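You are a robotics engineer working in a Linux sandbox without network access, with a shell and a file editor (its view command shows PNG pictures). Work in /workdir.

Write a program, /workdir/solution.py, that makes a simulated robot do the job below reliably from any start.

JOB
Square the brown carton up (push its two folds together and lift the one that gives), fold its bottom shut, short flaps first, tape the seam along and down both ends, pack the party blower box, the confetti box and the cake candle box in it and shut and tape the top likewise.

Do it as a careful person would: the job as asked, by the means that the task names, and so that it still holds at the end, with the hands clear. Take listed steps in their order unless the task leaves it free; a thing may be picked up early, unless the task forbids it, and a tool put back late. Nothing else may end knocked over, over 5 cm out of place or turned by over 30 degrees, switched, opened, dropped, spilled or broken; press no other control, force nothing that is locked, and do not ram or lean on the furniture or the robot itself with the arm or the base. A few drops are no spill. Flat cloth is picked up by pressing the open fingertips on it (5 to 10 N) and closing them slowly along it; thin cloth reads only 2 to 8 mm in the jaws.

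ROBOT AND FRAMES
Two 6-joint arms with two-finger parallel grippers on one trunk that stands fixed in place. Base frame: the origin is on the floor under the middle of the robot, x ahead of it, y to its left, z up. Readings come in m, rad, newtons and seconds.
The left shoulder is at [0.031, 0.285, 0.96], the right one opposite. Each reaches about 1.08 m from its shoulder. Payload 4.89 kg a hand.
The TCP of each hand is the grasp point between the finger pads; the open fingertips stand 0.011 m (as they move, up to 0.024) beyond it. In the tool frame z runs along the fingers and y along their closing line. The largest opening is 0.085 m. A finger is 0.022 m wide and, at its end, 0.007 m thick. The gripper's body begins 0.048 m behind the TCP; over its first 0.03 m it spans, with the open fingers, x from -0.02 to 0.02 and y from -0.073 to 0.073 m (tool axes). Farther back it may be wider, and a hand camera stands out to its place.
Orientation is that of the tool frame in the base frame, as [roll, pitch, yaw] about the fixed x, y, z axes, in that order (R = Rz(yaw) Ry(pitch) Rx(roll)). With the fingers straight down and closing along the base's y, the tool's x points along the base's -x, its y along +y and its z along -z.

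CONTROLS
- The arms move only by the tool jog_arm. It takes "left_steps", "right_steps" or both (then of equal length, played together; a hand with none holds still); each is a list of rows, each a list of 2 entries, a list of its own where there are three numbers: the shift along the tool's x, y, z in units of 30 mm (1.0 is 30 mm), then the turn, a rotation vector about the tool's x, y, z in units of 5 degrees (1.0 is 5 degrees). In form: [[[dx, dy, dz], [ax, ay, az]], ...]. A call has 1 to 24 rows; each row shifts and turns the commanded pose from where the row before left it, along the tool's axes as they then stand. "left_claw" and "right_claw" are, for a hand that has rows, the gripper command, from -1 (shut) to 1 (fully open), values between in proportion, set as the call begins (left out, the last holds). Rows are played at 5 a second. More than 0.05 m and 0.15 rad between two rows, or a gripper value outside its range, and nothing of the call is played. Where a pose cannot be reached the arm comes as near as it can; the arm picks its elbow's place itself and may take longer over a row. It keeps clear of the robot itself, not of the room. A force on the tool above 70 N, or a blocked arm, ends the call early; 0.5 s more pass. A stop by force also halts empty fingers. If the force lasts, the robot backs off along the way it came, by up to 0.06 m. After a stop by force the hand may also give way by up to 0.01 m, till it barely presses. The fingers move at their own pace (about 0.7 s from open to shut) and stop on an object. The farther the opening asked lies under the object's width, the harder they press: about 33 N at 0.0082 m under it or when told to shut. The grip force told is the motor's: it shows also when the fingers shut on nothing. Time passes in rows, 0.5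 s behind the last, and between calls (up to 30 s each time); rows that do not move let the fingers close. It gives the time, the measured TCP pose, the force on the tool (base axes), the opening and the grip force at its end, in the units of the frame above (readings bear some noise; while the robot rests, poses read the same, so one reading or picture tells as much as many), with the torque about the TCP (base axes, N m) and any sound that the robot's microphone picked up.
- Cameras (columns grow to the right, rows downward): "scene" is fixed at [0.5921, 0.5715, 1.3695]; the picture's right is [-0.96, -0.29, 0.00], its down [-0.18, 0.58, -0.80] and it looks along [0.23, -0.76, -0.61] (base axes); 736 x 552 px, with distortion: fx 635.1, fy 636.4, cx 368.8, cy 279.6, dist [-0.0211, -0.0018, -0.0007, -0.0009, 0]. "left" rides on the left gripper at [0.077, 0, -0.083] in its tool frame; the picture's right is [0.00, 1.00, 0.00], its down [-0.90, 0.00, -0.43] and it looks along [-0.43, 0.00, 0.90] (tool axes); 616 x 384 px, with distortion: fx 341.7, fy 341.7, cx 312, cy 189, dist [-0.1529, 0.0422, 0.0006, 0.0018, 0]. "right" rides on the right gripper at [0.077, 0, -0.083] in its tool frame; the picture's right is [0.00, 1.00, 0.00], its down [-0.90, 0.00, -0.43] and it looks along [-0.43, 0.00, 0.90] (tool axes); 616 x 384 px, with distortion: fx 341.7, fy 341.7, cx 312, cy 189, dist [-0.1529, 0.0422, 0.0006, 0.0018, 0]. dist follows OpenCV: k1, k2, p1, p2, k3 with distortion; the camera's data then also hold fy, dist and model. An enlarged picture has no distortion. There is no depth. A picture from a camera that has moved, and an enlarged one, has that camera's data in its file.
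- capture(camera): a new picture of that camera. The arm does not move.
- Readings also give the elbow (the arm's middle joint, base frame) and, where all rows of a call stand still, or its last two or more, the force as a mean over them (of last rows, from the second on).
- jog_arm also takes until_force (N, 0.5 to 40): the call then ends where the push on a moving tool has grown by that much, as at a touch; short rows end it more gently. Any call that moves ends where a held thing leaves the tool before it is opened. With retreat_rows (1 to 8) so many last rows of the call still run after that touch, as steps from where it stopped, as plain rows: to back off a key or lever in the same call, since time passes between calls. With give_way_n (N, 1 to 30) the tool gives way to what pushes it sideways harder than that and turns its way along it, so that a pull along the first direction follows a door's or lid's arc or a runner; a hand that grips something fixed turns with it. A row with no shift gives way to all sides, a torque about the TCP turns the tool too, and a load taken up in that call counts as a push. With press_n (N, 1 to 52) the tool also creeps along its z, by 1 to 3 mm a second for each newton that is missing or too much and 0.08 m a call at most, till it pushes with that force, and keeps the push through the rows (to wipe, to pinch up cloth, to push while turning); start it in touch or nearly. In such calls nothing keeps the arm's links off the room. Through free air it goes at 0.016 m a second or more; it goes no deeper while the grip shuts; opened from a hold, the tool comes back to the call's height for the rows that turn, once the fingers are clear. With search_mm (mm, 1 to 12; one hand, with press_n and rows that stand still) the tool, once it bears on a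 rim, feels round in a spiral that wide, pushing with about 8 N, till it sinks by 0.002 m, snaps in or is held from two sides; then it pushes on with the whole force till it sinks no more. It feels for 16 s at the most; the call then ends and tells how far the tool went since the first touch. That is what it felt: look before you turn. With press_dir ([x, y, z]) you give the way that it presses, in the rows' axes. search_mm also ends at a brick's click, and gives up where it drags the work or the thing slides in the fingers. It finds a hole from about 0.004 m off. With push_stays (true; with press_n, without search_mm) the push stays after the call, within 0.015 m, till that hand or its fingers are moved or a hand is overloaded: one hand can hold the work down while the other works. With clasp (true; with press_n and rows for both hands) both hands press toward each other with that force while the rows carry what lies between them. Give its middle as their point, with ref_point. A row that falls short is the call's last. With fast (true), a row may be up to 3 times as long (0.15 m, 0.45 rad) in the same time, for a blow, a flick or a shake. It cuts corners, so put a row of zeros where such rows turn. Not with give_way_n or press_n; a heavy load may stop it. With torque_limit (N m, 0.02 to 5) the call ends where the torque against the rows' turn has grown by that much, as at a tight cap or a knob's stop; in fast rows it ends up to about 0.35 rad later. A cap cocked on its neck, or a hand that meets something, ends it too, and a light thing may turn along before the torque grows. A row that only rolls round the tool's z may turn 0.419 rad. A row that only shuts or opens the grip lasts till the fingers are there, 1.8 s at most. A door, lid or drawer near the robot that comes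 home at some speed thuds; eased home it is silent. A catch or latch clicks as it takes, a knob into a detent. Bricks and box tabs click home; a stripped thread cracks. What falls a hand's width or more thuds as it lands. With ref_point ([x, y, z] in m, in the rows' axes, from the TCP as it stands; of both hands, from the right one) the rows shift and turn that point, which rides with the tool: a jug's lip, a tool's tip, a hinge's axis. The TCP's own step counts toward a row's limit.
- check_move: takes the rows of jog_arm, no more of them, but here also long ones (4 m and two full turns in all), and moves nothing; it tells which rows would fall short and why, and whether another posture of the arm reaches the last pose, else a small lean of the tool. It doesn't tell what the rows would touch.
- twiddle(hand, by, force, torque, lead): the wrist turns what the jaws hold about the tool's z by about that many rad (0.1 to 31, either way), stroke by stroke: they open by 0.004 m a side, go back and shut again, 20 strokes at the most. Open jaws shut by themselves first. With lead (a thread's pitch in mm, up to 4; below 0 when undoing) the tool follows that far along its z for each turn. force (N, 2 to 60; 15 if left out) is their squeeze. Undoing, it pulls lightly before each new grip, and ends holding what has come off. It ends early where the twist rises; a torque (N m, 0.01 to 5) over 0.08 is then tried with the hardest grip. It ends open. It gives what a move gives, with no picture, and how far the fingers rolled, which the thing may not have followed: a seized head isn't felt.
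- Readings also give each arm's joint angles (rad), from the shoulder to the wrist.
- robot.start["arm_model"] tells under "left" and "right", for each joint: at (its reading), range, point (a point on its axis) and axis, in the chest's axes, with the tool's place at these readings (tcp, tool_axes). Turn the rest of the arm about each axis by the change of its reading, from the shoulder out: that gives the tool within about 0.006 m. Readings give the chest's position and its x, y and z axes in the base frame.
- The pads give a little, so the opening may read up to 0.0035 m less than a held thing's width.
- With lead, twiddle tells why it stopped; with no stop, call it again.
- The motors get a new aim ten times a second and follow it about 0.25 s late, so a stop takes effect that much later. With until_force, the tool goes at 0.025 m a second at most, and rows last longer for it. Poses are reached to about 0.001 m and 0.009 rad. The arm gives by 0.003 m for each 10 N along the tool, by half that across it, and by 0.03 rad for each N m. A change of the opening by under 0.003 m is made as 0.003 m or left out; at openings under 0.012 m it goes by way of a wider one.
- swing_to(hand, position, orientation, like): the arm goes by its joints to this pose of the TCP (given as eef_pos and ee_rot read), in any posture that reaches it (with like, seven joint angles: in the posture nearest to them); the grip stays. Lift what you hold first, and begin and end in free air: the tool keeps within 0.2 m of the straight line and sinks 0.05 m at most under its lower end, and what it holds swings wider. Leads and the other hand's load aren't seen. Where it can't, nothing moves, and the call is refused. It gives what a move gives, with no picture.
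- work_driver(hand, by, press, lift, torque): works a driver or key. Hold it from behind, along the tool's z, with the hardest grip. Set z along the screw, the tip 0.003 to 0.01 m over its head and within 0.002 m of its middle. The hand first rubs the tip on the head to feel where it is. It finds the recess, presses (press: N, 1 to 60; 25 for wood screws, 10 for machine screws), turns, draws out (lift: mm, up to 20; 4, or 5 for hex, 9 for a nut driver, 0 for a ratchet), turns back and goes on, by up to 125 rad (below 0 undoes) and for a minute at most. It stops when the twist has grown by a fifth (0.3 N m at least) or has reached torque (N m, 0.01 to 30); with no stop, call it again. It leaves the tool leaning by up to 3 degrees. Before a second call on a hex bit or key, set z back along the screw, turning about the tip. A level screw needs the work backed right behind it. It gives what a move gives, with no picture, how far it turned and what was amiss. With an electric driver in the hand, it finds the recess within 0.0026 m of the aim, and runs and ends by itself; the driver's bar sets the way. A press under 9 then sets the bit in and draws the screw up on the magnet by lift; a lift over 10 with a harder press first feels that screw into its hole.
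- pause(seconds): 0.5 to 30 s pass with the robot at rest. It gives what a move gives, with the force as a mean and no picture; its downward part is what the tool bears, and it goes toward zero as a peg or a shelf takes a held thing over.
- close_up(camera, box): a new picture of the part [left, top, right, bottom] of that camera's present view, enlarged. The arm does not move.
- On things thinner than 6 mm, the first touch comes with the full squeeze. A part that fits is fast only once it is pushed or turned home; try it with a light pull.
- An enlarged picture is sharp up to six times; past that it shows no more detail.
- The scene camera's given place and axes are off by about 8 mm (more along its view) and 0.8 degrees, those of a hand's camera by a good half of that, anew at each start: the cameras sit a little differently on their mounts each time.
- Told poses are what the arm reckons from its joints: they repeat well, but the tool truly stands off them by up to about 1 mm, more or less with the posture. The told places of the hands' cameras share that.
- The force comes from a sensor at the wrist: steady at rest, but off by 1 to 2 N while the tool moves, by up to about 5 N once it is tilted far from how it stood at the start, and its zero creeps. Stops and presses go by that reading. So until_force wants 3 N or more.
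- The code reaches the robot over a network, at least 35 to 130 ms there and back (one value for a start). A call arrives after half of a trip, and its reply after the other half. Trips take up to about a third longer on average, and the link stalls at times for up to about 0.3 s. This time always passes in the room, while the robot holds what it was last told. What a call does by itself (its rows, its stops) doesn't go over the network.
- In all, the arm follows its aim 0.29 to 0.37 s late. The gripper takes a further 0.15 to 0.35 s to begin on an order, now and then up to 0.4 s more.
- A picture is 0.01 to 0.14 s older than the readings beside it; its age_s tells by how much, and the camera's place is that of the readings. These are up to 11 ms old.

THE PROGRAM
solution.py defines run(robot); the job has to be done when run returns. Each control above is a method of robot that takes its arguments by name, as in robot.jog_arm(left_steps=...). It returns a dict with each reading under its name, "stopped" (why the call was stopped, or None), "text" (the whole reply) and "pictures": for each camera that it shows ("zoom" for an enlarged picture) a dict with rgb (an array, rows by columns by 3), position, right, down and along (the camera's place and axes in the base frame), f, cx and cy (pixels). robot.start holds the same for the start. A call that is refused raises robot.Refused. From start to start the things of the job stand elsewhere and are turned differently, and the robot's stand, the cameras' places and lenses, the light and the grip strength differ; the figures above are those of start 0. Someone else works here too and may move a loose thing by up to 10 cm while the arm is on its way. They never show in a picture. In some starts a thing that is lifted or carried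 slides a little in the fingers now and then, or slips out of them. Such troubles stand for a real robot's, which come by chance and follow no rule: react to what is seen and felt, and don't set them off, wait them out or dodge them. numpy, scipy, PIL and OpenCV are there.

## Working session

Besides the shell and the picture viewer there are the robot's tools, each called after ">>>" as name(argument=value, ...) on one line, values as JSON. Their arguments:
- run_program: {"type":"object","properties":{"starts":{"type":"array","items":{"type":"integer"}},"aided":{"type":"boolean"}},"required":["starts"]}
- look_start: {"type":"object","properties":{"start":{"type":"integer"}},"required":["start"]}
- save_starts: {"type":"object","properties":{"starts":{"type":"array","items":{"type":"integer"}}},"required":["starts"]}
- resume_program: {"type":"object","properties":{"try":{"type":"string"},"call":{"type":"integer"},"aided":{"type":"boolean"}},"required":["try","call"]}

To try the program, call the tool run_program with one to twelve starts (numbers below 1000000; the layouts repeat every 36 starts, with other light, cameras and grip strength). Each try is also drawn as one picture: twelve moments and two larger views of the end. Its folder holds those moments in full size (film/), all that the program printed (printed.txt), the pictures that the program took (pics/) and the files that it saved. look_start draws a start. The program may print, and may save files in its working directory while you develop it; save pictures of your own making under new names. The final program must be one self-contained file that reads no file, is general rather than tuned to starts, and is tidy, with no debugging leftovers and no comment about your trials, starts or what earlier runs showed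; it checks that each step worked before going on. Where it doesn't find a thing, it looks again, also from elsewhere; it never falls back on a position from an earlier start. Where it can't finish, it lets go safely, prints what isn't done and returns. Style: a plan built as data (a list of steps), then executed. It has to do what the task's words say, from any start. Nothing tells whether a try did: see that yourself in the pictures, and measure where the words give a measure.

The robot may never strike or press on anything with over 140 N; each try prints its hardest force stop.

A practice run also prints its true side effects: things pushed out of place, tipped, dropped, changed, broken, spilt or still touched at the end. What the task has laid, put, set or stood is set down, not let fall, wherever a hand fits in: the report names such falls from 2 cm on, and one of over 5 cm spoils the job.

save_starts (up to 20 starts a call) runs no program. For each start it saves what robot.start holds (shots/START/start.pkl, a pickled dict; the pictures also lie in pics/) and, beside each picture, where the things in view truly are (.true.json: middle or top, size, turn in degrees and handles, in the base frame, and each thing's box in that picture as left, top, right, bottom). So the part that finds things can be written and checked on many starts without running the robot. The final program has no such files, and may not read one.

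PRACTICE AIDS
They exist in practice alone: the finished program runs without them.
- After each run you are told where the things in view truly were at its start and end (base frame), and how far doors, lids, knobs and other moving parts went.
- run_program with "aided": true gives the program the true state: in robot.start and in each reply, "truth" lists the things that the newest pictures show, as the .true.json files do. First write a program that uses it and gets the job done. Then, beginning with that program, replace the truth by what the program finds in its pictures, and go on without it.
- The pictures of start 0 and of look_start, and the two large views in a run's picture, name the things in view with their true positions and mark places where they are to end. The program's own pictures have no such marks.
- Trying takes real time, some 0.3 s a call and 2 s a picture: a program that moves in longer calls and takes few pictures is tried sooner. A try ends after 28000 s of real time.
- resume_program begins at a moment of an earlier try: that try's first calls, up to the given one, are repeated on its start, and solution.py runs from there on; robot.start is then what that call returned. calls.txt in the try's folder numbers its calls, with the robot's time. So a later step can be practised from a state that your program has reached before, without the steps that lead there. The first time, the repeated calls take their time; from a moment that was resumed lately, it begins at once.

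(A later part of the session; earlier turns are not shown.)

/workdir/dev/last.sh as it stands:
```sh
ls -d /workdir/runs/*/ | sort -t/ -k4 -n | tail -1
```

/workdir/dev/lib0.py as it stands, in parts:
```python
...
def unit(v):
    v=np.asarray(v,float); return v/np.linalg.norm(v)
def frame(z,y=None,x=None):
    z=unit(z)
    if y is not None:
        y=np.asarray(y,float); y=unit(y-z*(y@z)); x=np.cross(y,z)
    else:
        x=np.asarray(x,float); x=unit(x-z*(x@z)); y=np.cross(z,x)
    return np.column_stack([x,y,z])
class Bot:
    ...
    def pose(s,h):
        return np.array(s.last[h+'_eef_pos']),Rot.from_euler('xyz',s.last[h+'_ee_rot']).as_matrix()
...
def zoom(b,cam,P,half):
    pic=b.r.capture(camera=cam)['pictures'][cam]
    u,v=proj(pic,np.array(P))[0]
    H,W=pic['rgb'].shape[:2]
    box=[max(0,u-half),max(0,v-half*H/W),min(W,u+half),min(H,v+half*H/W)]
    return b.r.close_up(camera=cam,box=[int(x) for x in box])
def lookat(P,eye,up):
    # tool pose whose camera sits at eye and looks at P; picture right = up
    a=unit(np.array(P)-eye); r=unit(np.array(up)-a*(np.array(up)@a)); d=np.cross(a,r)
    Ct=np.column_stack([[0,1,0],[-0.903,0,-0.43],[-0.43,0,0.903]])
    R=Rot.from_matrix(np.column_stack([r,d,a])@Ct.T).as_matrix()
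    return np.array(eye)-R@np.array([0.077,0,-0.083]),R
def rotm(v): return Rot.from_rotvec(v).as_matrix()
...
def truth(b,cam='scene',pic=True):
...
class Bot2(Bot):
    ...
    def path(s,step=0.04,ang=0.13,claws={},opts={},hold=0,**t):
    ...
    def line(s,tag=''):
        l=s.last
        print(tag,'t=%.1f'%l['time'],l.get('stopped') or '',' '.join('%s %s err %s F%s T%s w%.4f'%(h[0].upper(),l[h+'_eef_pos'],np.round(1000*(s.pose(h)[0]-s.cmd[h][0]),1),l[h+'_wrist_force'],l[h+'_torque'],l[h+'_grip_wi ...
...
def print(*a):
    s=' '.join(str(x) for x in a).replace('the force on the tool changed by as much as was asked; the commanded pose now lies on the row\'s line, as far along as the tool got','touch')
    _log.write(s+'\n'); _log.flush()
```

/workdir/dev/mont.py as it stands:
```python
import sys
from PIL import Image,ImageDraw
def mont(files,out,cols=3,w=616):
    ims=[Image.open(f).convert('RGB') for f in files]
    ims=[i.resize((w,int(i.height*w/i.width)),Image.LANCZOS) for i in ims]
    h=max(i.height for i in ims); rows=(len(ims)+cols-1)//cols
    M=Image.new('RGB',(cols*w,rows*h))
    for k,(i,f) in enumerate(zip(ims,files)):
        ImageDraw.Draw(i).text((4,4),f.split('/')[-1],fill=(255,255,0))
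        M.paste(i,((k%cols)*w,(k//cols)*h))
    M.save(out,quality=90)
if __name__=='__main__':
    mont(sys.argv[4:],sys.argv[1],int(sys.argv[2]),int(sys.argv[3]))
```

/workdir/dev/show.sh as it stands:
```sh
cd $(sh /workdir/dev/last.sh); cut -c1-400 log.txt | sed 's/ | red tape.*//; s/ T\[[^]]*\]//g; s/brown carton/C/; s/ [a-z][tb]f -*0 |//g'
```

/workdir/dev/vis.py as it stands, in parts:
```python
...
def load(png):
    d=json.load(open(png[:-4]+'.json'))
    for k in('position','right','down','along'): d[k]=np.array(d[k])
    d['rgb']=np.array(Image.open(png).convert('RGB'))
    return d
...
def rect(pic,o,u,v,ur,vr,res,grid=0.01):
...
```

```bash
sh /workdir/dev/show.sh | tail -28; cd $(sh /workdir/dev/last.sh)/pics;  python3 /workdir/dev/mont.py /workdir/v/a.jpg 3 600 $(ls *scene.png | sed -n '3p;5p;6p')
```

```text
2 t=15.7  L [0.7836, -0.1014, 0.7616] err [ 3.6 15.3  0.1] F[-0.7, 40.9, 4.9] w0.0508 R [0.7803, -0.491, 0.764] err [  0.3 -14.7   2.5] F[1.2, -40.4, 1.1] w0.0505
  T: C [0.783, -0.222, 0.742] yaw -90.0 tilt 0 | bw 177 | lw 3
4 t=17.0  L [0.7835, -0.1014, 0.7616] err [ 3.5 15.6  0.1] F[-0.1, 40.7, 5.2] w0.0505 R [0.7807, -0.4909, 0.7689] err [  0.7 -14.6   2.2] F[0.5, -40.1, 1.8] w0.0505
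  T: C [0.783, -0.222, 0.742] yaw -90.0 tilt 0 | bw 175 | lw 5
7 t=18.3  L [0.7826, -0.1018, 0.7616] err [ 2.6 11.4  0.1] F[-0.2, 29.5, 3.1] w0.0505 R [0.7808, -0.4906, 0.7767] err [ 0.8 -9.7  2.2] F[0.2, -28.0, 2.0] w0.0505
  T: C [0.783, -0.222, 0.742] yaw -90.0 tilt 0 | bw 172 | lw 8
11 t=19.9  L [0.7821, -0.1031, 0.7614] err [ 2.1  7.9 -0.1] F[0.9, 20.3, 1.6] w0.0505 R [0.7801, -0.491, 0.7865] err [ 0.1 -6.3  1.6] F[-0.2, -18.7, 1.3] w0.0505
  T: C [0.782, -0.224, 0.742] yaw -90.0 tilt 0 | bw 168 | lw 12
18 t=21.4  L [0.7808, -0.1075, 0.7613] err [ 0.8  5.1 -0.2] F[0.3, 13.5, 1.2] w0.0505 R [0.7798, -0.4918, 0.8032] err [-0.2 -4.1  0.6] F[0.1, -11.8, 1.6] w0.0505
  T: C [0.781, -0.229, 0.742] yaw -90.0 tilt 0 | bw 162 | lw 18
30 t=23.1  L [0.7808, -0.1195, 0.7611] err [ 0.8  3.5 -0.4] F[0.7, 7.9, -1.1] w0.0505 R [0.7801, -0.492, 0.8326] err [ 0.1 -2.   1.3] F[-0.3, -7.7, 1.6] w0.0505
  T: C [0.781, -0.241, 0.742] yaw -90.0 tilt 0 | bw 149 | lw 31
45 t=25.0  L [0.78, -0.1433, 0.7612] err [ 0.   2.8 -0.3] F[0.7, 6.7, -1.0] w0.0505 R [0.7799, -0.4924, 0.8642] err [-0.1 -1.6  1.9] F[-0.5, -5.4, 2.9] w0.0505
  T: C [0.781, -0.266, 0.742] yaw -90.0 tilt 0 | bw 134 | lw 46 | rbf -0
60 t=26.9  L [0.7802, -0.1734, 0.7632] err [0.2 0.2 0.1] F[0.8, 2.8, -1.3] w0.0505 R [0.7799, -0.4911, 0.886] err [-0.1  0.1 -0.2] F[0.0, -2.3, 0.3] w0.0505
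  T: C [0.781, -0.3, 0.744] yaw -90.0 tilt 1 | bw 116 | lw 64 | rbf -0
75 t=28.8  L [0.7801, -0.2055, 0.7643] err [ 0.1 -0.1 -0. ] F[0.6, 2.4, -0.9] w0.0505 R [0.7802, -0.4906, 0.9008] err [ 0.2  0.9 -0.4] F[0.1, -1.4, 0.3] w0.0505
  T: C [0.781, -0.335, 0.748] yaw -90.0 tilt 2 | bw 100 | lw 80 | rbf -0
90 t=30.7  L [0.7799, -0.2414, 0.7642] err [-0.1 -0.   0.1] F[0.2, 2.9, -1.4] w0.0505 R [0.7802, -0.4915, 0.9059] err [ 0.2  0.4 -0.4] F[0.2, -1.7, 0.3] w0.0505
  T: C [0.781, -0.372, 0.751] yaw -90.0 tilt 3 | bw 85 | lw 95 | rbf -0
100 t=32.6  L [0.7797, -0.2667, 0.7643] err [-0.3  0.7  0.2] F[0.1, 2.7, -1.2] w0.0505 R [0.7794, -0.4912, 0.9037] err [-0.6  0.7 -0.3] F[0.5, -1.4, 0.5] w0.0505
  T: C [0.78, -0.398, 0.751] yaw -90.0 tilt 3 | bw 74 | lw 106 | rbf -0
105 t=34.1  L [0.7813, -0.2778, 0.7651] err [1.3 2.4 1. ] F[-0.1, 8.4, -0.6] w0.0505 R [0.78, -0.4933, 0.9012] err [ 0.  -1.4  0. ] F[0.2, -6.9, 0.5] w0.0505
  T: C [0.781, -0.409, 0.751] yaw -90.0 tilt 4 | bw 70 | lw 110 | rbf -0
off t=36.3  L [0.7798, -0.2794, 0.7649] err [-0.2  0.8  0.8] F[-0.1, 2.3, 0.0] w0.0505 R [0.7796, -0.5515, 0.9311] err [-0.4  0.4 -0.1] F[0.0, 0.3, 0.3] w0.0505
  T: C [0.784, -0.41, 0.754] yaw -88.0 tilt 5 | bw 108 | lw 72 | rbf -0
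  T: C [0.784, -0.41, 0.754] yaw -88.0 tilt 5 | bw 108 | lw 72 | rbf -0
  T: C [0.784, -0.41, 0.754] yaw -88.0 tilt 5 | bw 109 | lw 71 | rbf -0
```

```bash
cd /workdir/dev; python3 - <<'E'
from vis import *
ims=[]
for f,z in [('004_start9/pics/009_right.png',0.796),('004_start9/pics/009_right.png',0.742),('004_start9/pics/002_right.png',0.783)]:
    p=load('../runs/'+f); p['rgb']=(255*(p['rgb']/255.)**0.7).astype(np.uint8)
    ims.append(rect(p,[0.791,-0.58,z],[1,0,0],[0,-1,0],(-0.17,0.17),(-0.075,0.075),0.00034))
big=np.vstack(ims)
ims=[]
for f,z in [('005_start9/pics/004_zoom.png',0.796),('005_start9/pics/009_zoom.png',0.796),('005_start9/pics/014_zoom.png',0.796)]:
    p=load('../runs/'+f); p['rgb']=(255*(p['rgb']/255.)**0.6).astype(np.uint8)
    ims.append(rect(p,[0.791,-0.58,z],[1,0,0],[0,-1,0],(0.09,0.17),(0.0,0.075),0.00017)[:441])
s=np.vstack(ims); H=min(len(s),len(big))
Image.fromarray(np.hstack([big[:H],s[:H]])).save('../v/a.jpg',quality=90)
E
```

```text
(no output)
```

View /workdir/v/a.jpg

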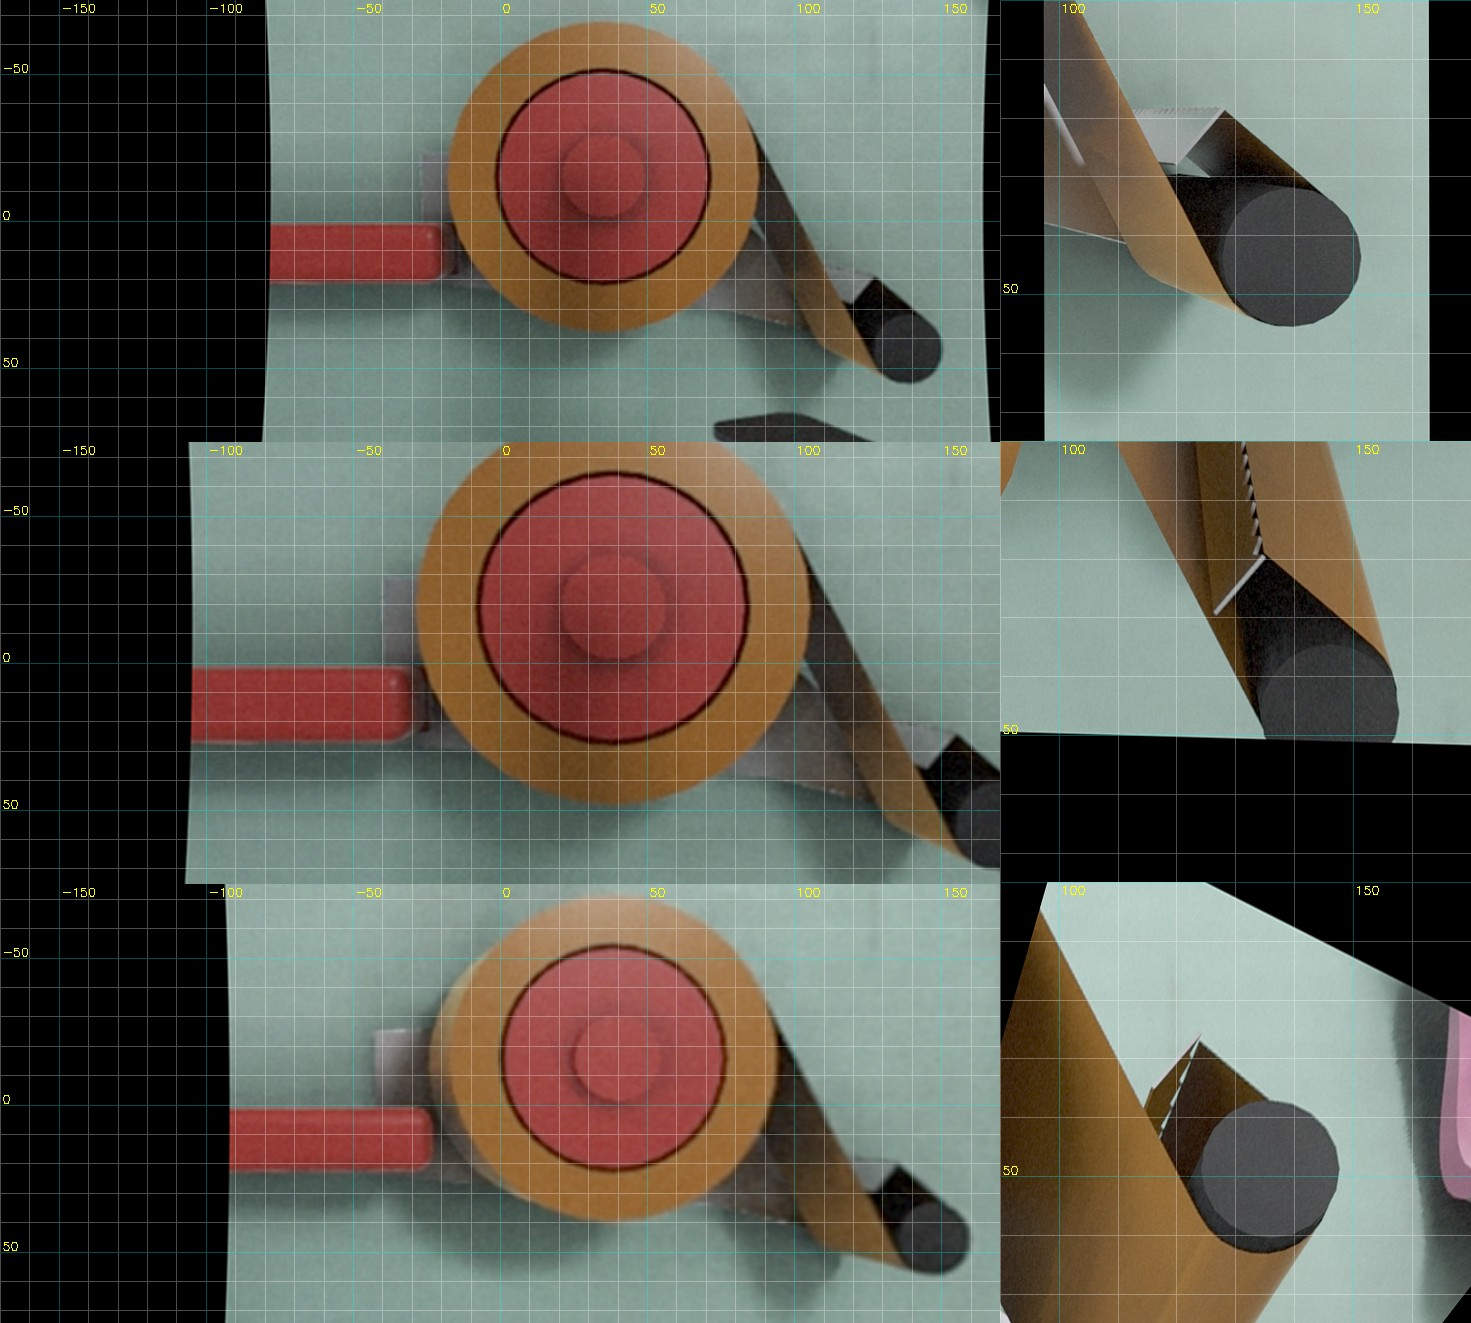

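```bash
cd /workdir/dev && cat >> lib0.py <<'E'
GRIP=np.array([-0.1875,0.033,0.0]); GT=np.diag([1.,-1,-1])
def gun_tool(c,G): return np.array(c,float)+G@GRIP, G@GT
def gunR(lean,Z=(-1,0,0)):
    # handle upright, leaning forward (along travel) by lean degrees
    Z=unit(Z); X=np.array([0,0,-1.]); G=np.column_stack([X,np.cross(Z,X),Z])
    return G@rotm([0,0,np.radians(lean)])
E
cat > e1.py <<'E'
def run(robot):
    b=Bot2(robot)
    D=frame([0,0,-1],y=[0,1,0])
    c0=np.array([0.9325,-0.630,0.769])
    p,R=gun_tool(c0,np.eye(3))
    Rz=lambda a: rotm([0,0,np.radians(a)])
    b.path(right=[(p+[0,0,0.2],Rz(-90)@D),(p+[0,0,0.15],R)],claws=dict(right=0.3)); b.line(); print(b.last['right_joint angles'])
    b.path(left=lookat([0.78,-0.33,0.77],np.array([0.52,-0.02,0.88]),[-1,-1,0]))
    b.path(right=(p,R)); b.line()
    b.path(right=(p,R),claws=dict(right=-1),hold=5); b.line('grip'); print(b.last['right_gripper_force'])
    b.path(right=(p+[0,0,0.03],R),hold=3); b.line('lift'); truth(b)
    b.path(right=[(p+[0,0,0.25],R),([0.7,-0.55,1.05],Rz(90)@R),([0.72,-0.5,1.05],D),gun_tool([0.78,-0.42,0.83],gunR(0))],hold=3); b.line('up'); print(b.last['right_joint angles']); truth(b)
    zoom(b,'left',[0.78,-0.42,0.86],90)
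    print(np.array(b.last['right_wrist_force']))
    def tip():
        p,R=b.pose('right'); return p-R@GT@GRIP
    b.path(right=gun_tool([0.78,-0.42,0.78],gunR(0)))
    b.path(right=gun_tool([0.78,-0.42,0.75],gunR(0)),opts=dict(until_force=4),step=0.004); b.line('touch'); c=tip(); print(c)
    z=c[2]
    b.path(right=gun_tool([0.78,-0.42,z-0.003],gunR(0)),hold=3); b.line('press')
    zoom(b,'left',[0.78,-0.42,0.77],50)
    for y in [-0.415,-0.41,-0.40,-0.38,-0.35,-0.32]:
        b.path(right=gun_tool([0.78,y,z-0.003],gunR(0)),step=0.01); b.line(y); print(tip())
    truth(b)
    zoom(b,'left',[0.78,-0.36,0.77],80)
E
cat lib0.py e1.py > ../solution.py;  cat > show.sh <<'E'
cd $(sh /workdir/dev/last.sh); cut -c1-400 log.txt | sed 's/brown carton/C/; s/ [a-z][tb]f -*0 |//g'
E
cat > zm.sh <<'E'
cd $(sh /workdir/dev/last.sh)/pics; rm -f /workdir/v/a.jpg; python3 /workdir/dev/mont.py /workdir/v/a.jpg ${1:-3} ${2:-600} $(ls *${3:-zoom}.png | sed -n "${4:-1,99p}")
E
```

```text
(no output)
```

>>> run_program(starts=[9], aided=true)

```text
start 9: the program ran to its end; ended at 40 s after 26 calls; force stops 0; side effects: parcel gun is still touched; picture: runs/015_start9/film.png
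truly, at the start (base frame, m): brown carton middle [0.78, -0.185, 0.742], turned -90.0 degrees; party blower box middle [0.714, 0.096, 0.768], turned -5.0 degrees; brown carton inside top [0.735, -0.185, 0.818], turned -90.0 degrees; confetti box middle [0.719, 0.191, 0.767], turned -1.0 degrees; cake candle box middle [0.709, 0.001, 0.763], turned -5.0 degrees; brown carton back bottom flap middle [0.691, -0.335, 0.751], turned to 0.0 degrees (shut 90.0, open 0.0); brown carton back wall middle [0.78, -0.335, 0.751], turned to 178.0 degrees (shut 90.0, open 0.0); order board middle [0.714, 0.096, 0.745], turned -3.0 degrees; red tape gun middle [0.791, -0.58, 0.769], turned 0.0 degrees; brown carton back top flap middle [0.869, -0.335, 0.751], turned to 0.0 degrees (shut 90.0, open 0.0); brown carton front bottom flap middle [0.691, -0.185, 0.742], turned to 0.0 degrees (shut 90.0, open 0.0); brown carton left bottom flap middle [0.695, -0.15, 0.748], turned to 0.0 degrees (shut 90.0, open 0.0); brown carton left wall middle [0.78, -0.15, 0.748], turned to 2.0 degrees (shut 90.0, open 0.0); brown carton front top flap middle [0.869, -0.185, 0.742], turned to 0.0 degrees (shut 90.0, open 0.0); brown carton left top flap middle [0.865, -0.15, 0.748], turned to 0.0 degrees (shut 90.0, open 0.0)
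truly, at the end (base frame, m): brown carton middle [0.78, -0.185, 0.746], turned -90.0 degrees; party blower box middle [0.714, 0.096, 0.768], turned -5.0 degrees; brown carton inside top [0.735, -0.188, 0.822], turned -90.0 degrees; confetti box middle [0.719, 0.191, 0.767], turned -1.0 degrees; cake candle box middle [0.709, 0.001, 0.763], turned -5.0 degrees; red tape gun middle [0.806, -0.372, 0.888], turned 0.0 degrees; brown carton left bottom flap middle [0.695, -0.15, 0.753], turned to 0.0 degrees (shut 90.0, open 0.0); brown carton front bottom flap middle [0.691, -0.185, 0.746], turned to 0.0 degrees (shut 90.0, open 0.0); brown carton back wall middle [0.78, -0.335, 0.749], turned to 178.0 degrees (shut 90.0, open 0.0); brown carton back bottom flap middle [0.691, -0.335, 0.75], turned to 0.0 degrees (shut 90.0, open 0.0); brown carton back top flap middle [0.869, -0.335, 0.749], turned to 0.4 degrees (shut 90.0, open 0.0); brown carton right bottom flap middle [0.695, -0.37, 0.742], turned to -0.0 degrees (shut 90.0, open 0.0); brown carton left wall middle [0.78, -0.15, 0.753], turned to 2.0 degrees (shut 90.0, open 0.0); order board middle [0.714, 0.096, 0.745], turned -3.0 degrees; brown carton front top flap middle [0.869, -0.185, 0.746], turned to 0.0 degrees (shut 90.0, open 0.0); brown carton left top flap middle [0.865, -0.15, 0.753], turned to 0.0 degrees (shut 90.0, open 0.0)
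truly, parts that move: brown carton back bottom flap turns from 90 (shut) to 0 (open) degrees: 0 at the start, 0 to 0 on the way, 0 at the end; brown carton back wall turns from 90 (shut) to 0 (open) degrees: 178 at the start, 178 to 178 on the way, 178 at the end; brown carton back top flap turns from 90 (shut) to 0 (open) degrees: 0 at the start, 0 to 0.4 on the way, 0.4 at the end; brown carton front bottom flap turns from 90 (shut) to 0 (open) degrees: 0 at the start, 0 to 0 on the way, 0 at the end; brown carton left bottom flap turns from 90 (shut) to 0 (open) degrees: 0 at the start, 0 to 0 on the way, 0 at the end; brown carton left wall turns from 90 (shut) to 0 (open) degrees: 2 at the start, 2 to 2 on the way, 2 at the end; brown carton front top flap turns from 90 (shut) to 0 (open) degrees: 0 at the start, 0 to 0 on the way, 0 at the end; brown carton left top flap turns from 90 (shut) to 0 (open) degrees: 0 at the start, 0 to 0 on the way, 0 at the end
```

```bash
sh /workdir/dev/show.sh | sed 's/ L .* R / R /'; sh /workdir/dev/zm.sh
```

```text
 t=6.7  R [0.7448, -0.5975, 0.9195] err [-0.2 -0.5  0.5] F[0.0, -0.3, 0.5] T[0.04, 0.0, 0.02] w0.0553
[-0.443, 0.585, 0.0, 1.386, 1.967, 1.571, 2.697]
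 t=12.9  R [0.7447, -0.5965, 0.7696] err [-0.3  0.5  0.6] F[0.3, 0.0, 0.2] T[0.0, 0.03, 0.0] w0.0553
grip t=15.4  R [0.7447, -0.5966, 0.7694] err [-0.3  0.4  0.4] F[1.0, -0.5, 0.6] T[0.03, 0.16, -0.05] w0.0220
37.9
lift t=16.9  R [0.7443, -0.5971, 0.7988] err [-0.7 -0.1 -0.2] F[0.2, 0.1, -4.2] T[-0.11, 0.32, -0.01] w0.0220
  T: C [0.78, -0.185, 0.742] yaw -90.0 tilt 0 | bw 178 | lw 2 | red tape gun [0.792, -0.58, 0.795] yaw 0.0 tilt 5
up t=28.1  R [0.7799, -0.4538, 1.0179] err [-0.1 -0.8  0.4] F[-2.1, -0.7, -3.5] T[-0.02, 0.31, 0.04] w0.0225
[-0.354, 0.745, 0.0, 1.946, 4.253, 1.216, 0.0]
  T: C [0.78, -0.185, 0.742] yaw -90.0 tilt 0 | bw 178 | lw 2 | red tape gun [0.805, -0.471, 0.967] yaw 0.0 tilt 124
[-2.1 -0.7 -3.5]
touch t=31.9  R [0.7802, -0.4537, 0.938] err [ 0.2 -0.7  0.5] F[-1.9, -0.6, -2.8] T[-0.02, 0.32, 0.05] w0.0225
[ 0.7803 -0.4202  0.7506]
press t=33.4  R [0.7796, -0.4533, 0.9358] err [-0.4 -0.3  0.7] F[-2.4, -0.8, -3.1] T[-0.01, 0.27, 0.08] w0.0225
-0.415 t=34.5  R [0.7796, -0.448, 0.9359] err [-0.4 -0.   0.8] F[-2.1, -0.5, -2.7] T[-0.02, 0.33, 0.01] w0.0225
[ 0.7798 -0.4143  0.7485]
-0.41 t=35.4  R [0.7799, -0.4432, 0.9358] err [-0.1 -0.2  0.7] F[-2.1, -0.5, -2.4] T[-0.01, 0.32, 0.03] w0.0225
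[ 0.78   -0.4095  0.7484]
-0.4 t=36.3  R [0.7795, -0.4337, 0.9359] err [-0.5 -0.7  0.8] F[-1.6, -0.5, -2.1] T[-0.02, 0.22, -0.01] w0.0225
[ 0.7801 -0.3998  0.7486]
-0.38 t=37.5  R [0.7795, -0.4136, 0.9363] err [-0.5 -0.6  1.2] F[-2.0, -1.4, 1.4] T[0.02, -0.06, 0.03] w0.0225
[ 0.7808 -0.3799  0.7489]
-0.35 t=38.8  R [0.7792, -0.3838, 0.9368] err [-0.8 -0.8  1.7] F[-1.8, -1.8, 3.0] T[0.01, -0.35, -0.02] w0.0225
[ 0.7817 -0.3503  0.7494]
-0.32 t=40.1  R [0.7797, -0.3541, 0.9375] err [-0.3 -1.1  2.4] F[-2.2, -2.1, 3.9] T[0.01, -0.35, 0.01] w0.0225
[ 0.7827 -0.3206  0.7501]
  T: C [0.78, -0.185, 0.746] yaw -90.0 tilt 2 | bw 178 | lw 2 | red tape gun [0.806, -0.372, 0.888] yaw 0.0 tilt 125
```

View /workdir/v/a.jpg

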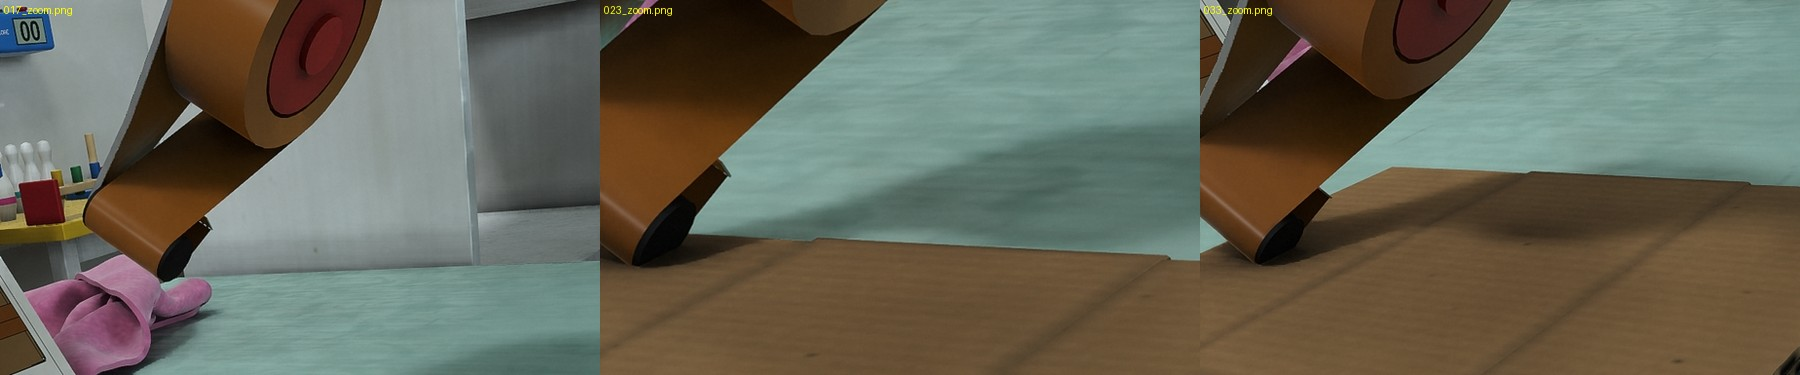

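```bash
cd /workdir/dev && cat >> lib0.py <<'E'
PHI=45
GRIP=np.array([-0.195,0.033,0.0]); GT=rotm([0,-np.radians(PHI),0])@np.diag([1.,-1,-1])
E
cat > e1.py <<'E'
def run(robot):
    b=Bot2(robot)
    D=frame([0,0,-1],y=[0,1,0])
    c0=np.array([0.9325,-0.630,0.769])
    p,R=gun_tool(c0,np.eye(3)); print(R)
    Rz=lambda a: rotm([0,0,np.radians(a)])
    b.path(right=[(p+[0,0,0.2],Rz(-90)@D),(p+[0,0,0.18],Rz(180)@D),(p+[0,0,0.1],R)],claws=dict(right=0.3)); b.line(); print(b.last['right_joint angles'])
    b.path(left=lookat([0.78,-0.33,0.77],np.array([0.52,0.05,0.88]),[-1,-1,0]))
    b.path(right=(p+[0,0,0.02],R)); b.line()
    b.path(right=(p+[0,0,-0.006],R),opts=dict(until_force=4),step=0.004); b.line('down')
    b.path(right=b.cmd['right'],claws=dict(right=-1),hold=5); b.line('grip'); print(b.last['right_gripper_force'])
    robot.capture(camera='right')
    b.path(right=(p+[0,0,0.03],R),hold=3); b.line('lift'); truth(b)
    b.last=robot.pause(seconds=6); b.line(); truth(b,'right')
    b.path(right=[(p+[0,0,0.25],R),([0.7,-0.55,1.1],Rz(180)@D),([0.7,-0.55,1.1],Rz(-90)@D),([0.72,-0.5,1.1],D),gun_tool([0.78,-0.42,0.83],gunR(0))],hold=3); b.line('up'); print(b.last['right_joint angles']); truth(b,'right')
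    zoom(b,'left',[0.78,-0.42,0.86],90)
    def tip():
        p,R=b.pose('right'); return p-R@GT.T@GRIP
    b.path(right=gun_tool([0.78,-0.36,0.78],gunR(0)))
    b.path(right=gun_tool([0.78,-0.36,0.74],gunR(0)),opts=dict(until_force=4),step=0.004); b.line('touch'); c=tip(); print(c)
    z=c[2]
    b.path(right=gun_tool([0.78,-0.36,z-0.004],gunR(0)),hold=3); b.line('press')
    zoom(b,'left',[0.78,-0.36,0.77],50)
    for y in [-0.355,-0.35,-0.34,-0.32,-0.29,-0.26]:
        b.path(right=gun_tool([0.78,y,z-0.004],gunR(0)),step=0.01); b.line(y); print(tip())
    truth(b)
    zoom(b,'left',[0.78,-0.30,0.77],100)
E
cat lib0.py e1.py > ../solution.py
```

```text
(no output)
```

>>> run_program(starts=[9], aided=true)

```text
start 9: the program ran to its end; ended at 51 s after 31 calls; force stops 0; side effects: parcel gun is still touched; picture: runs/016_start9/film.png
truly, at the start (base frame, m): brown carton middle [0.78, -0.185, 0.742], turned -90.0 degrees; party blower box middle [0.714, 0.096, 0.768], turned -5.0 degrees; brown carton inside top [0.735, -0.185, 0.818], turned -90.0 degrees; confetti box middle [0.719, 0.191, 0.767], turned -1.0 degrees; cake candle box middle [0.709, 0.001, 0.763], turned -5.0 degrees; brown carton back bottom flap middle [0.691, -0.335, 0.751], turned to 0.0 degrees (shut 90.0, open 0.0); brown carton back wall middle [0.78, -0.335, 0.751], turned to 178.0 degrees (shut 90.0, open 0.0); order board middle [0.714, 0.096, 0.745], turned -3.0 degrees; red tape gun middle [0.791, -0.58, 0.769], turned 0.0 degrees; brown carton back top flap middle [0.869, -0.335, 0.751], turned to 0.0 degrees (shut 90.0, open 0.0); brown carton front bottom flap middle [0.691, -0.185, 0.742], turned to 0.0 degrees (shut 90.0, open 0.0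); brown carton left bottom flap middle [0.695, -0.15, 0.748], turned to 0.0 degrees (shut 90.0, open 0.0); brown carton left wall middle [0.78, -0.15, 0.748], turned to 2.0 degrees (shut 90.0, open 0.0); brown carton front top flap middle [0.869, -0.185, 0.742], turned to 0.0 degrees (shut 90.0, open 0.0); brown carton left top flap middle [0.865, -0.15, 0.748], turned to 0.0 degrees (shut 90.0, open 0.0)
truly, at the end (base frame, m): brown carton middle [0.78, -0.185, 0.742], turned -90.0 degrees; party blower box middle [0.714, 0.096, 0.768], turned -5.0 degrees; brown carton inside top [0.735, -0.185, 0.818], turned -90.0 degrees; confetti box middle [0.719, 0.191, 0.767], turned -1.0 degrees; cake candle box middle [0.709, 0.001, 0.763], turned -5.0 degrees; red tape gun middle [0.775, -0.311, 0.906], turned 86.0 degrees; order board middle [0.714, 0.096, 0.745], turned -3.0 degrees; brown carton left bottom flap middle [0.695, -0.15, 0.748], turned to 0.0 degrees (shut 90.0, open 0.0); brown carton back wall middle [0.78, -0.335, 0.751], turned to 178.0 degrees (shut 90.0, open 0.0); brown carton back bottom flap middle [0.691, -0.335, 0.751], turned to 0.0 degrees (shut 90.0, open 0.0); brown carton back top flap middle [0.869, -0.335, 0.751], turned to 0.0 degrees (shut 90.0, open 0.0); brown carton front bottom flap middle [0.691, -0.185, 0.742], turned to 0.0 degrees (shut 90.0, open 0.0); brown carton right bottom flap middle [0.695, -0.37, 0.744], turned to 0.0 degrees (shut 90.0, open 0.0); brown carton left wall middle [0.78, -0.15, 0.748], turned to 2.0 degrees (shut 90.0, open 0.0); brown carton front top flap middle [0.869, -0.185, 0.742], turned to 0.0 degrees (shut 90.0, open 0.0); brown carton left top flap middle [0.865, -0.15, 0.748], turned to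 0.0 degrees (shut 90.0, open 0.0)
truly, parts that move: brown carton back bottom flap turns from 90 (shut) to 0 (open) degrees: 0 at the start, 0 to 0 on the way, 0 at the end; brown carton back wall turns from 90 (shut) to 0 (open) degrees: 178 at the start, 178 to 178 on the way, 178 at the end; brown carton back top flap turns from 90 (shut) to 0 (open) degrees: 0 at the start, 0 to 0 on the way, 0 at the end; brown carton front bottom flap turns from 90 (shut) to 0 (open) degrees: 0 at the start, 0 to 0 on the way, 0 at the end; brown carton left bottom flap turns from 90 (shut) to 0 (open) degrees: 0 at the start, 0 to 0 on the way, 0 at the end; brown carton left wall turns from 90 (shut) to 0 (open) degrees: 2 at the start, 2 to 2 on the way, 2 at the end; brown carton front top flap turns from 90 (shut) to 0 (open) degrees: 0 at the start, 0 to 0 on the way, 0 at the end; brown carton left top flap turns from 90 (shut) to 0 (open) degrees: 0 at the start, 0 to 0 on the way, 0 at the end
```

```bash
sh /workdir/dev/show.sh | sed 's/ L .* R / R /'; cd $(sh /workdir/dev/last.sh)/pics; python3 /workdir/dev/mont.py /workdir/v/a.jpg 3 600 $(ls *right.png | tail -3) *zoom.png
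```

```text
[[ 0.7071  0.      0.7071]
 [ 0.     -1.      0.    ]
 [ 0.7071  0.     -0.7071]]
 t=8.1  R [0.7372, -0.5969, 0.8691] err [-0.3  0.1  0.1] F[-0.8, -0.7, 0.7] T[0.0, 0.05, 0.04] w0.0553
[-0.59, 0.595, 0.0, 2.0, 3.286, 1.166, 2.698]
 t=13.6  R [0.7376, -0.597, 0.7891] err [0.1 0.  0.1] F[-0.5, -0.1, 0.4] T[-0.06, 0.03, -0.02] w0.0553
down t=15.7  R [0.737, -0.5971, 0.7636] err [-0.5 -0.1  0.6] F[-0.4, -0.4, 1.8] T[-0.02, 0.18, 0.02] w0.0553
grip t=18.2  R [0.7369, -0.5971, 0.7643] err [-0.6 -0.1  1.3] F[0.3, -1.9, 4.6] T[0.16, 0.18, -0.08] w0.0248
36.5
lift t=19.9  R [0.7371, -0.5967, 0.7989] err [-0.4  0.3 -0.1] F[-0.9, -0.7, -3.7] T[-0.09, 0.32, 0.03] w0.0248
  T: C [0.78, -0.185, 0.742] yaw -90.0 tilt 0 | bw 178 | lw 2 | red tape gun [0.79, -0.58, 0.804] yaw 0.0 tilt 0 | rw 2
 t=26.6  R [0.7371, -0.5971, 0.7997] err [-0.4 -0.1  0.7] F[-0.6, -0.2, -3.7] T[-0.13, 0.35, -0.02] w0.0248
  T: C [0.78, -0.185, 0.742] yaw -90.0 tilt 0 | bw 178 | lw 2 | red tape gun [0.79, -0.58, 0.805] yaw 0.0 tilt 1 | rw 2
up t=38.9  R [0.7803, -0.4532, 1.0254] err [ 0.3 -0.2  0.4] F[-0.6, -0.2, -3.4] T[0.03, 0.05, -0.01] w0.0248
[-0.305, 0.349, 0.0, 1.854, 2.962, 1.358, -0.22]
  T: C [0.78, -0.185, 0.742] yaw -90.0 tilt 0 | bw 178 | lw 2 | red tape gun [0.776, -0.471, 0.972] yaw -157.0 tilt 90
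touch t=42.3 stopped in row 7 (right hand): touch R [0.7805, -0.3938, 0.9568] err [0. 0. 0.] F[-0.9, -0.4, -1.8] T[0.12, 0.02, 0.02] w0.0248
[ 0.7801 -0.3607  0.7618]
press t=43.9  R [0.7797, -0.393, 0.9568] err [-0.3  0.   4. ] F[-1.1, -1.1, 4.8] T[0.15, 0.07, 0.02] w0.0245
-0.355 t=45.0  R [0.78, -0.3878, 0.9571] err [0.  0.2 4.3] F[-1.1, -1.5, 5.3] T[0.05, -0.01, -0.01] w0.0245
[ 0.7809 -0.3546  0.7621]
-0.35 t=45.9  R [0.7792, -0.383, 0.9574] err [-0.8  0.   4.6] F[-0.6, -1.9, 5.1] T[0.17, 0.07, 0.05] w0.0245
[ 0.7801 -0.3495  0.7625]
-0.34 t=46.8  R [0.7796, -0.3734, 0.9575] err [-0.4 -0.4  4.7] F[-1.0, -2.1, 5.7] T[0.13, -0.01, 0.05] w0.0245
[ 0.7806 -0.3402  0.7625]
-0.32 t=48.0  R [0.7795, -0.3527, 0.9585] err [-0.5  0.3  5.7] F[-0.6, -2.7, 8.1] T[0.24, 0.04, 0.08] w0.0245
[ 0.7805 -0.3189  0.7636]
-0.29 t=49.3  R [0.7791, -0.3234, 0.959] err [-0.9 -0.4  6.2] F[-0.3, -1.4, 8.6] T[0.23, 0.12, 0.0] w0.0245
[ 0.7802 -0.2892  0.7642]
-0.26 t=50.6  R [0.7794, -0.2931, 0.959] err [-0.6 -0.1  6.2] F[-0.1, -2.0, 8.4] T[0.28, 0.04, 0.05] w0.0245
[ 0.7805 -0.2589  0.7642]
  T: C [0.78, -0.185, 0.742] yaw -90.0 tilt 0 | bw 178 | lw 2 | red tape gun [0.775, -0.311, 0.906] yaw 87.0 tilt 90
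```

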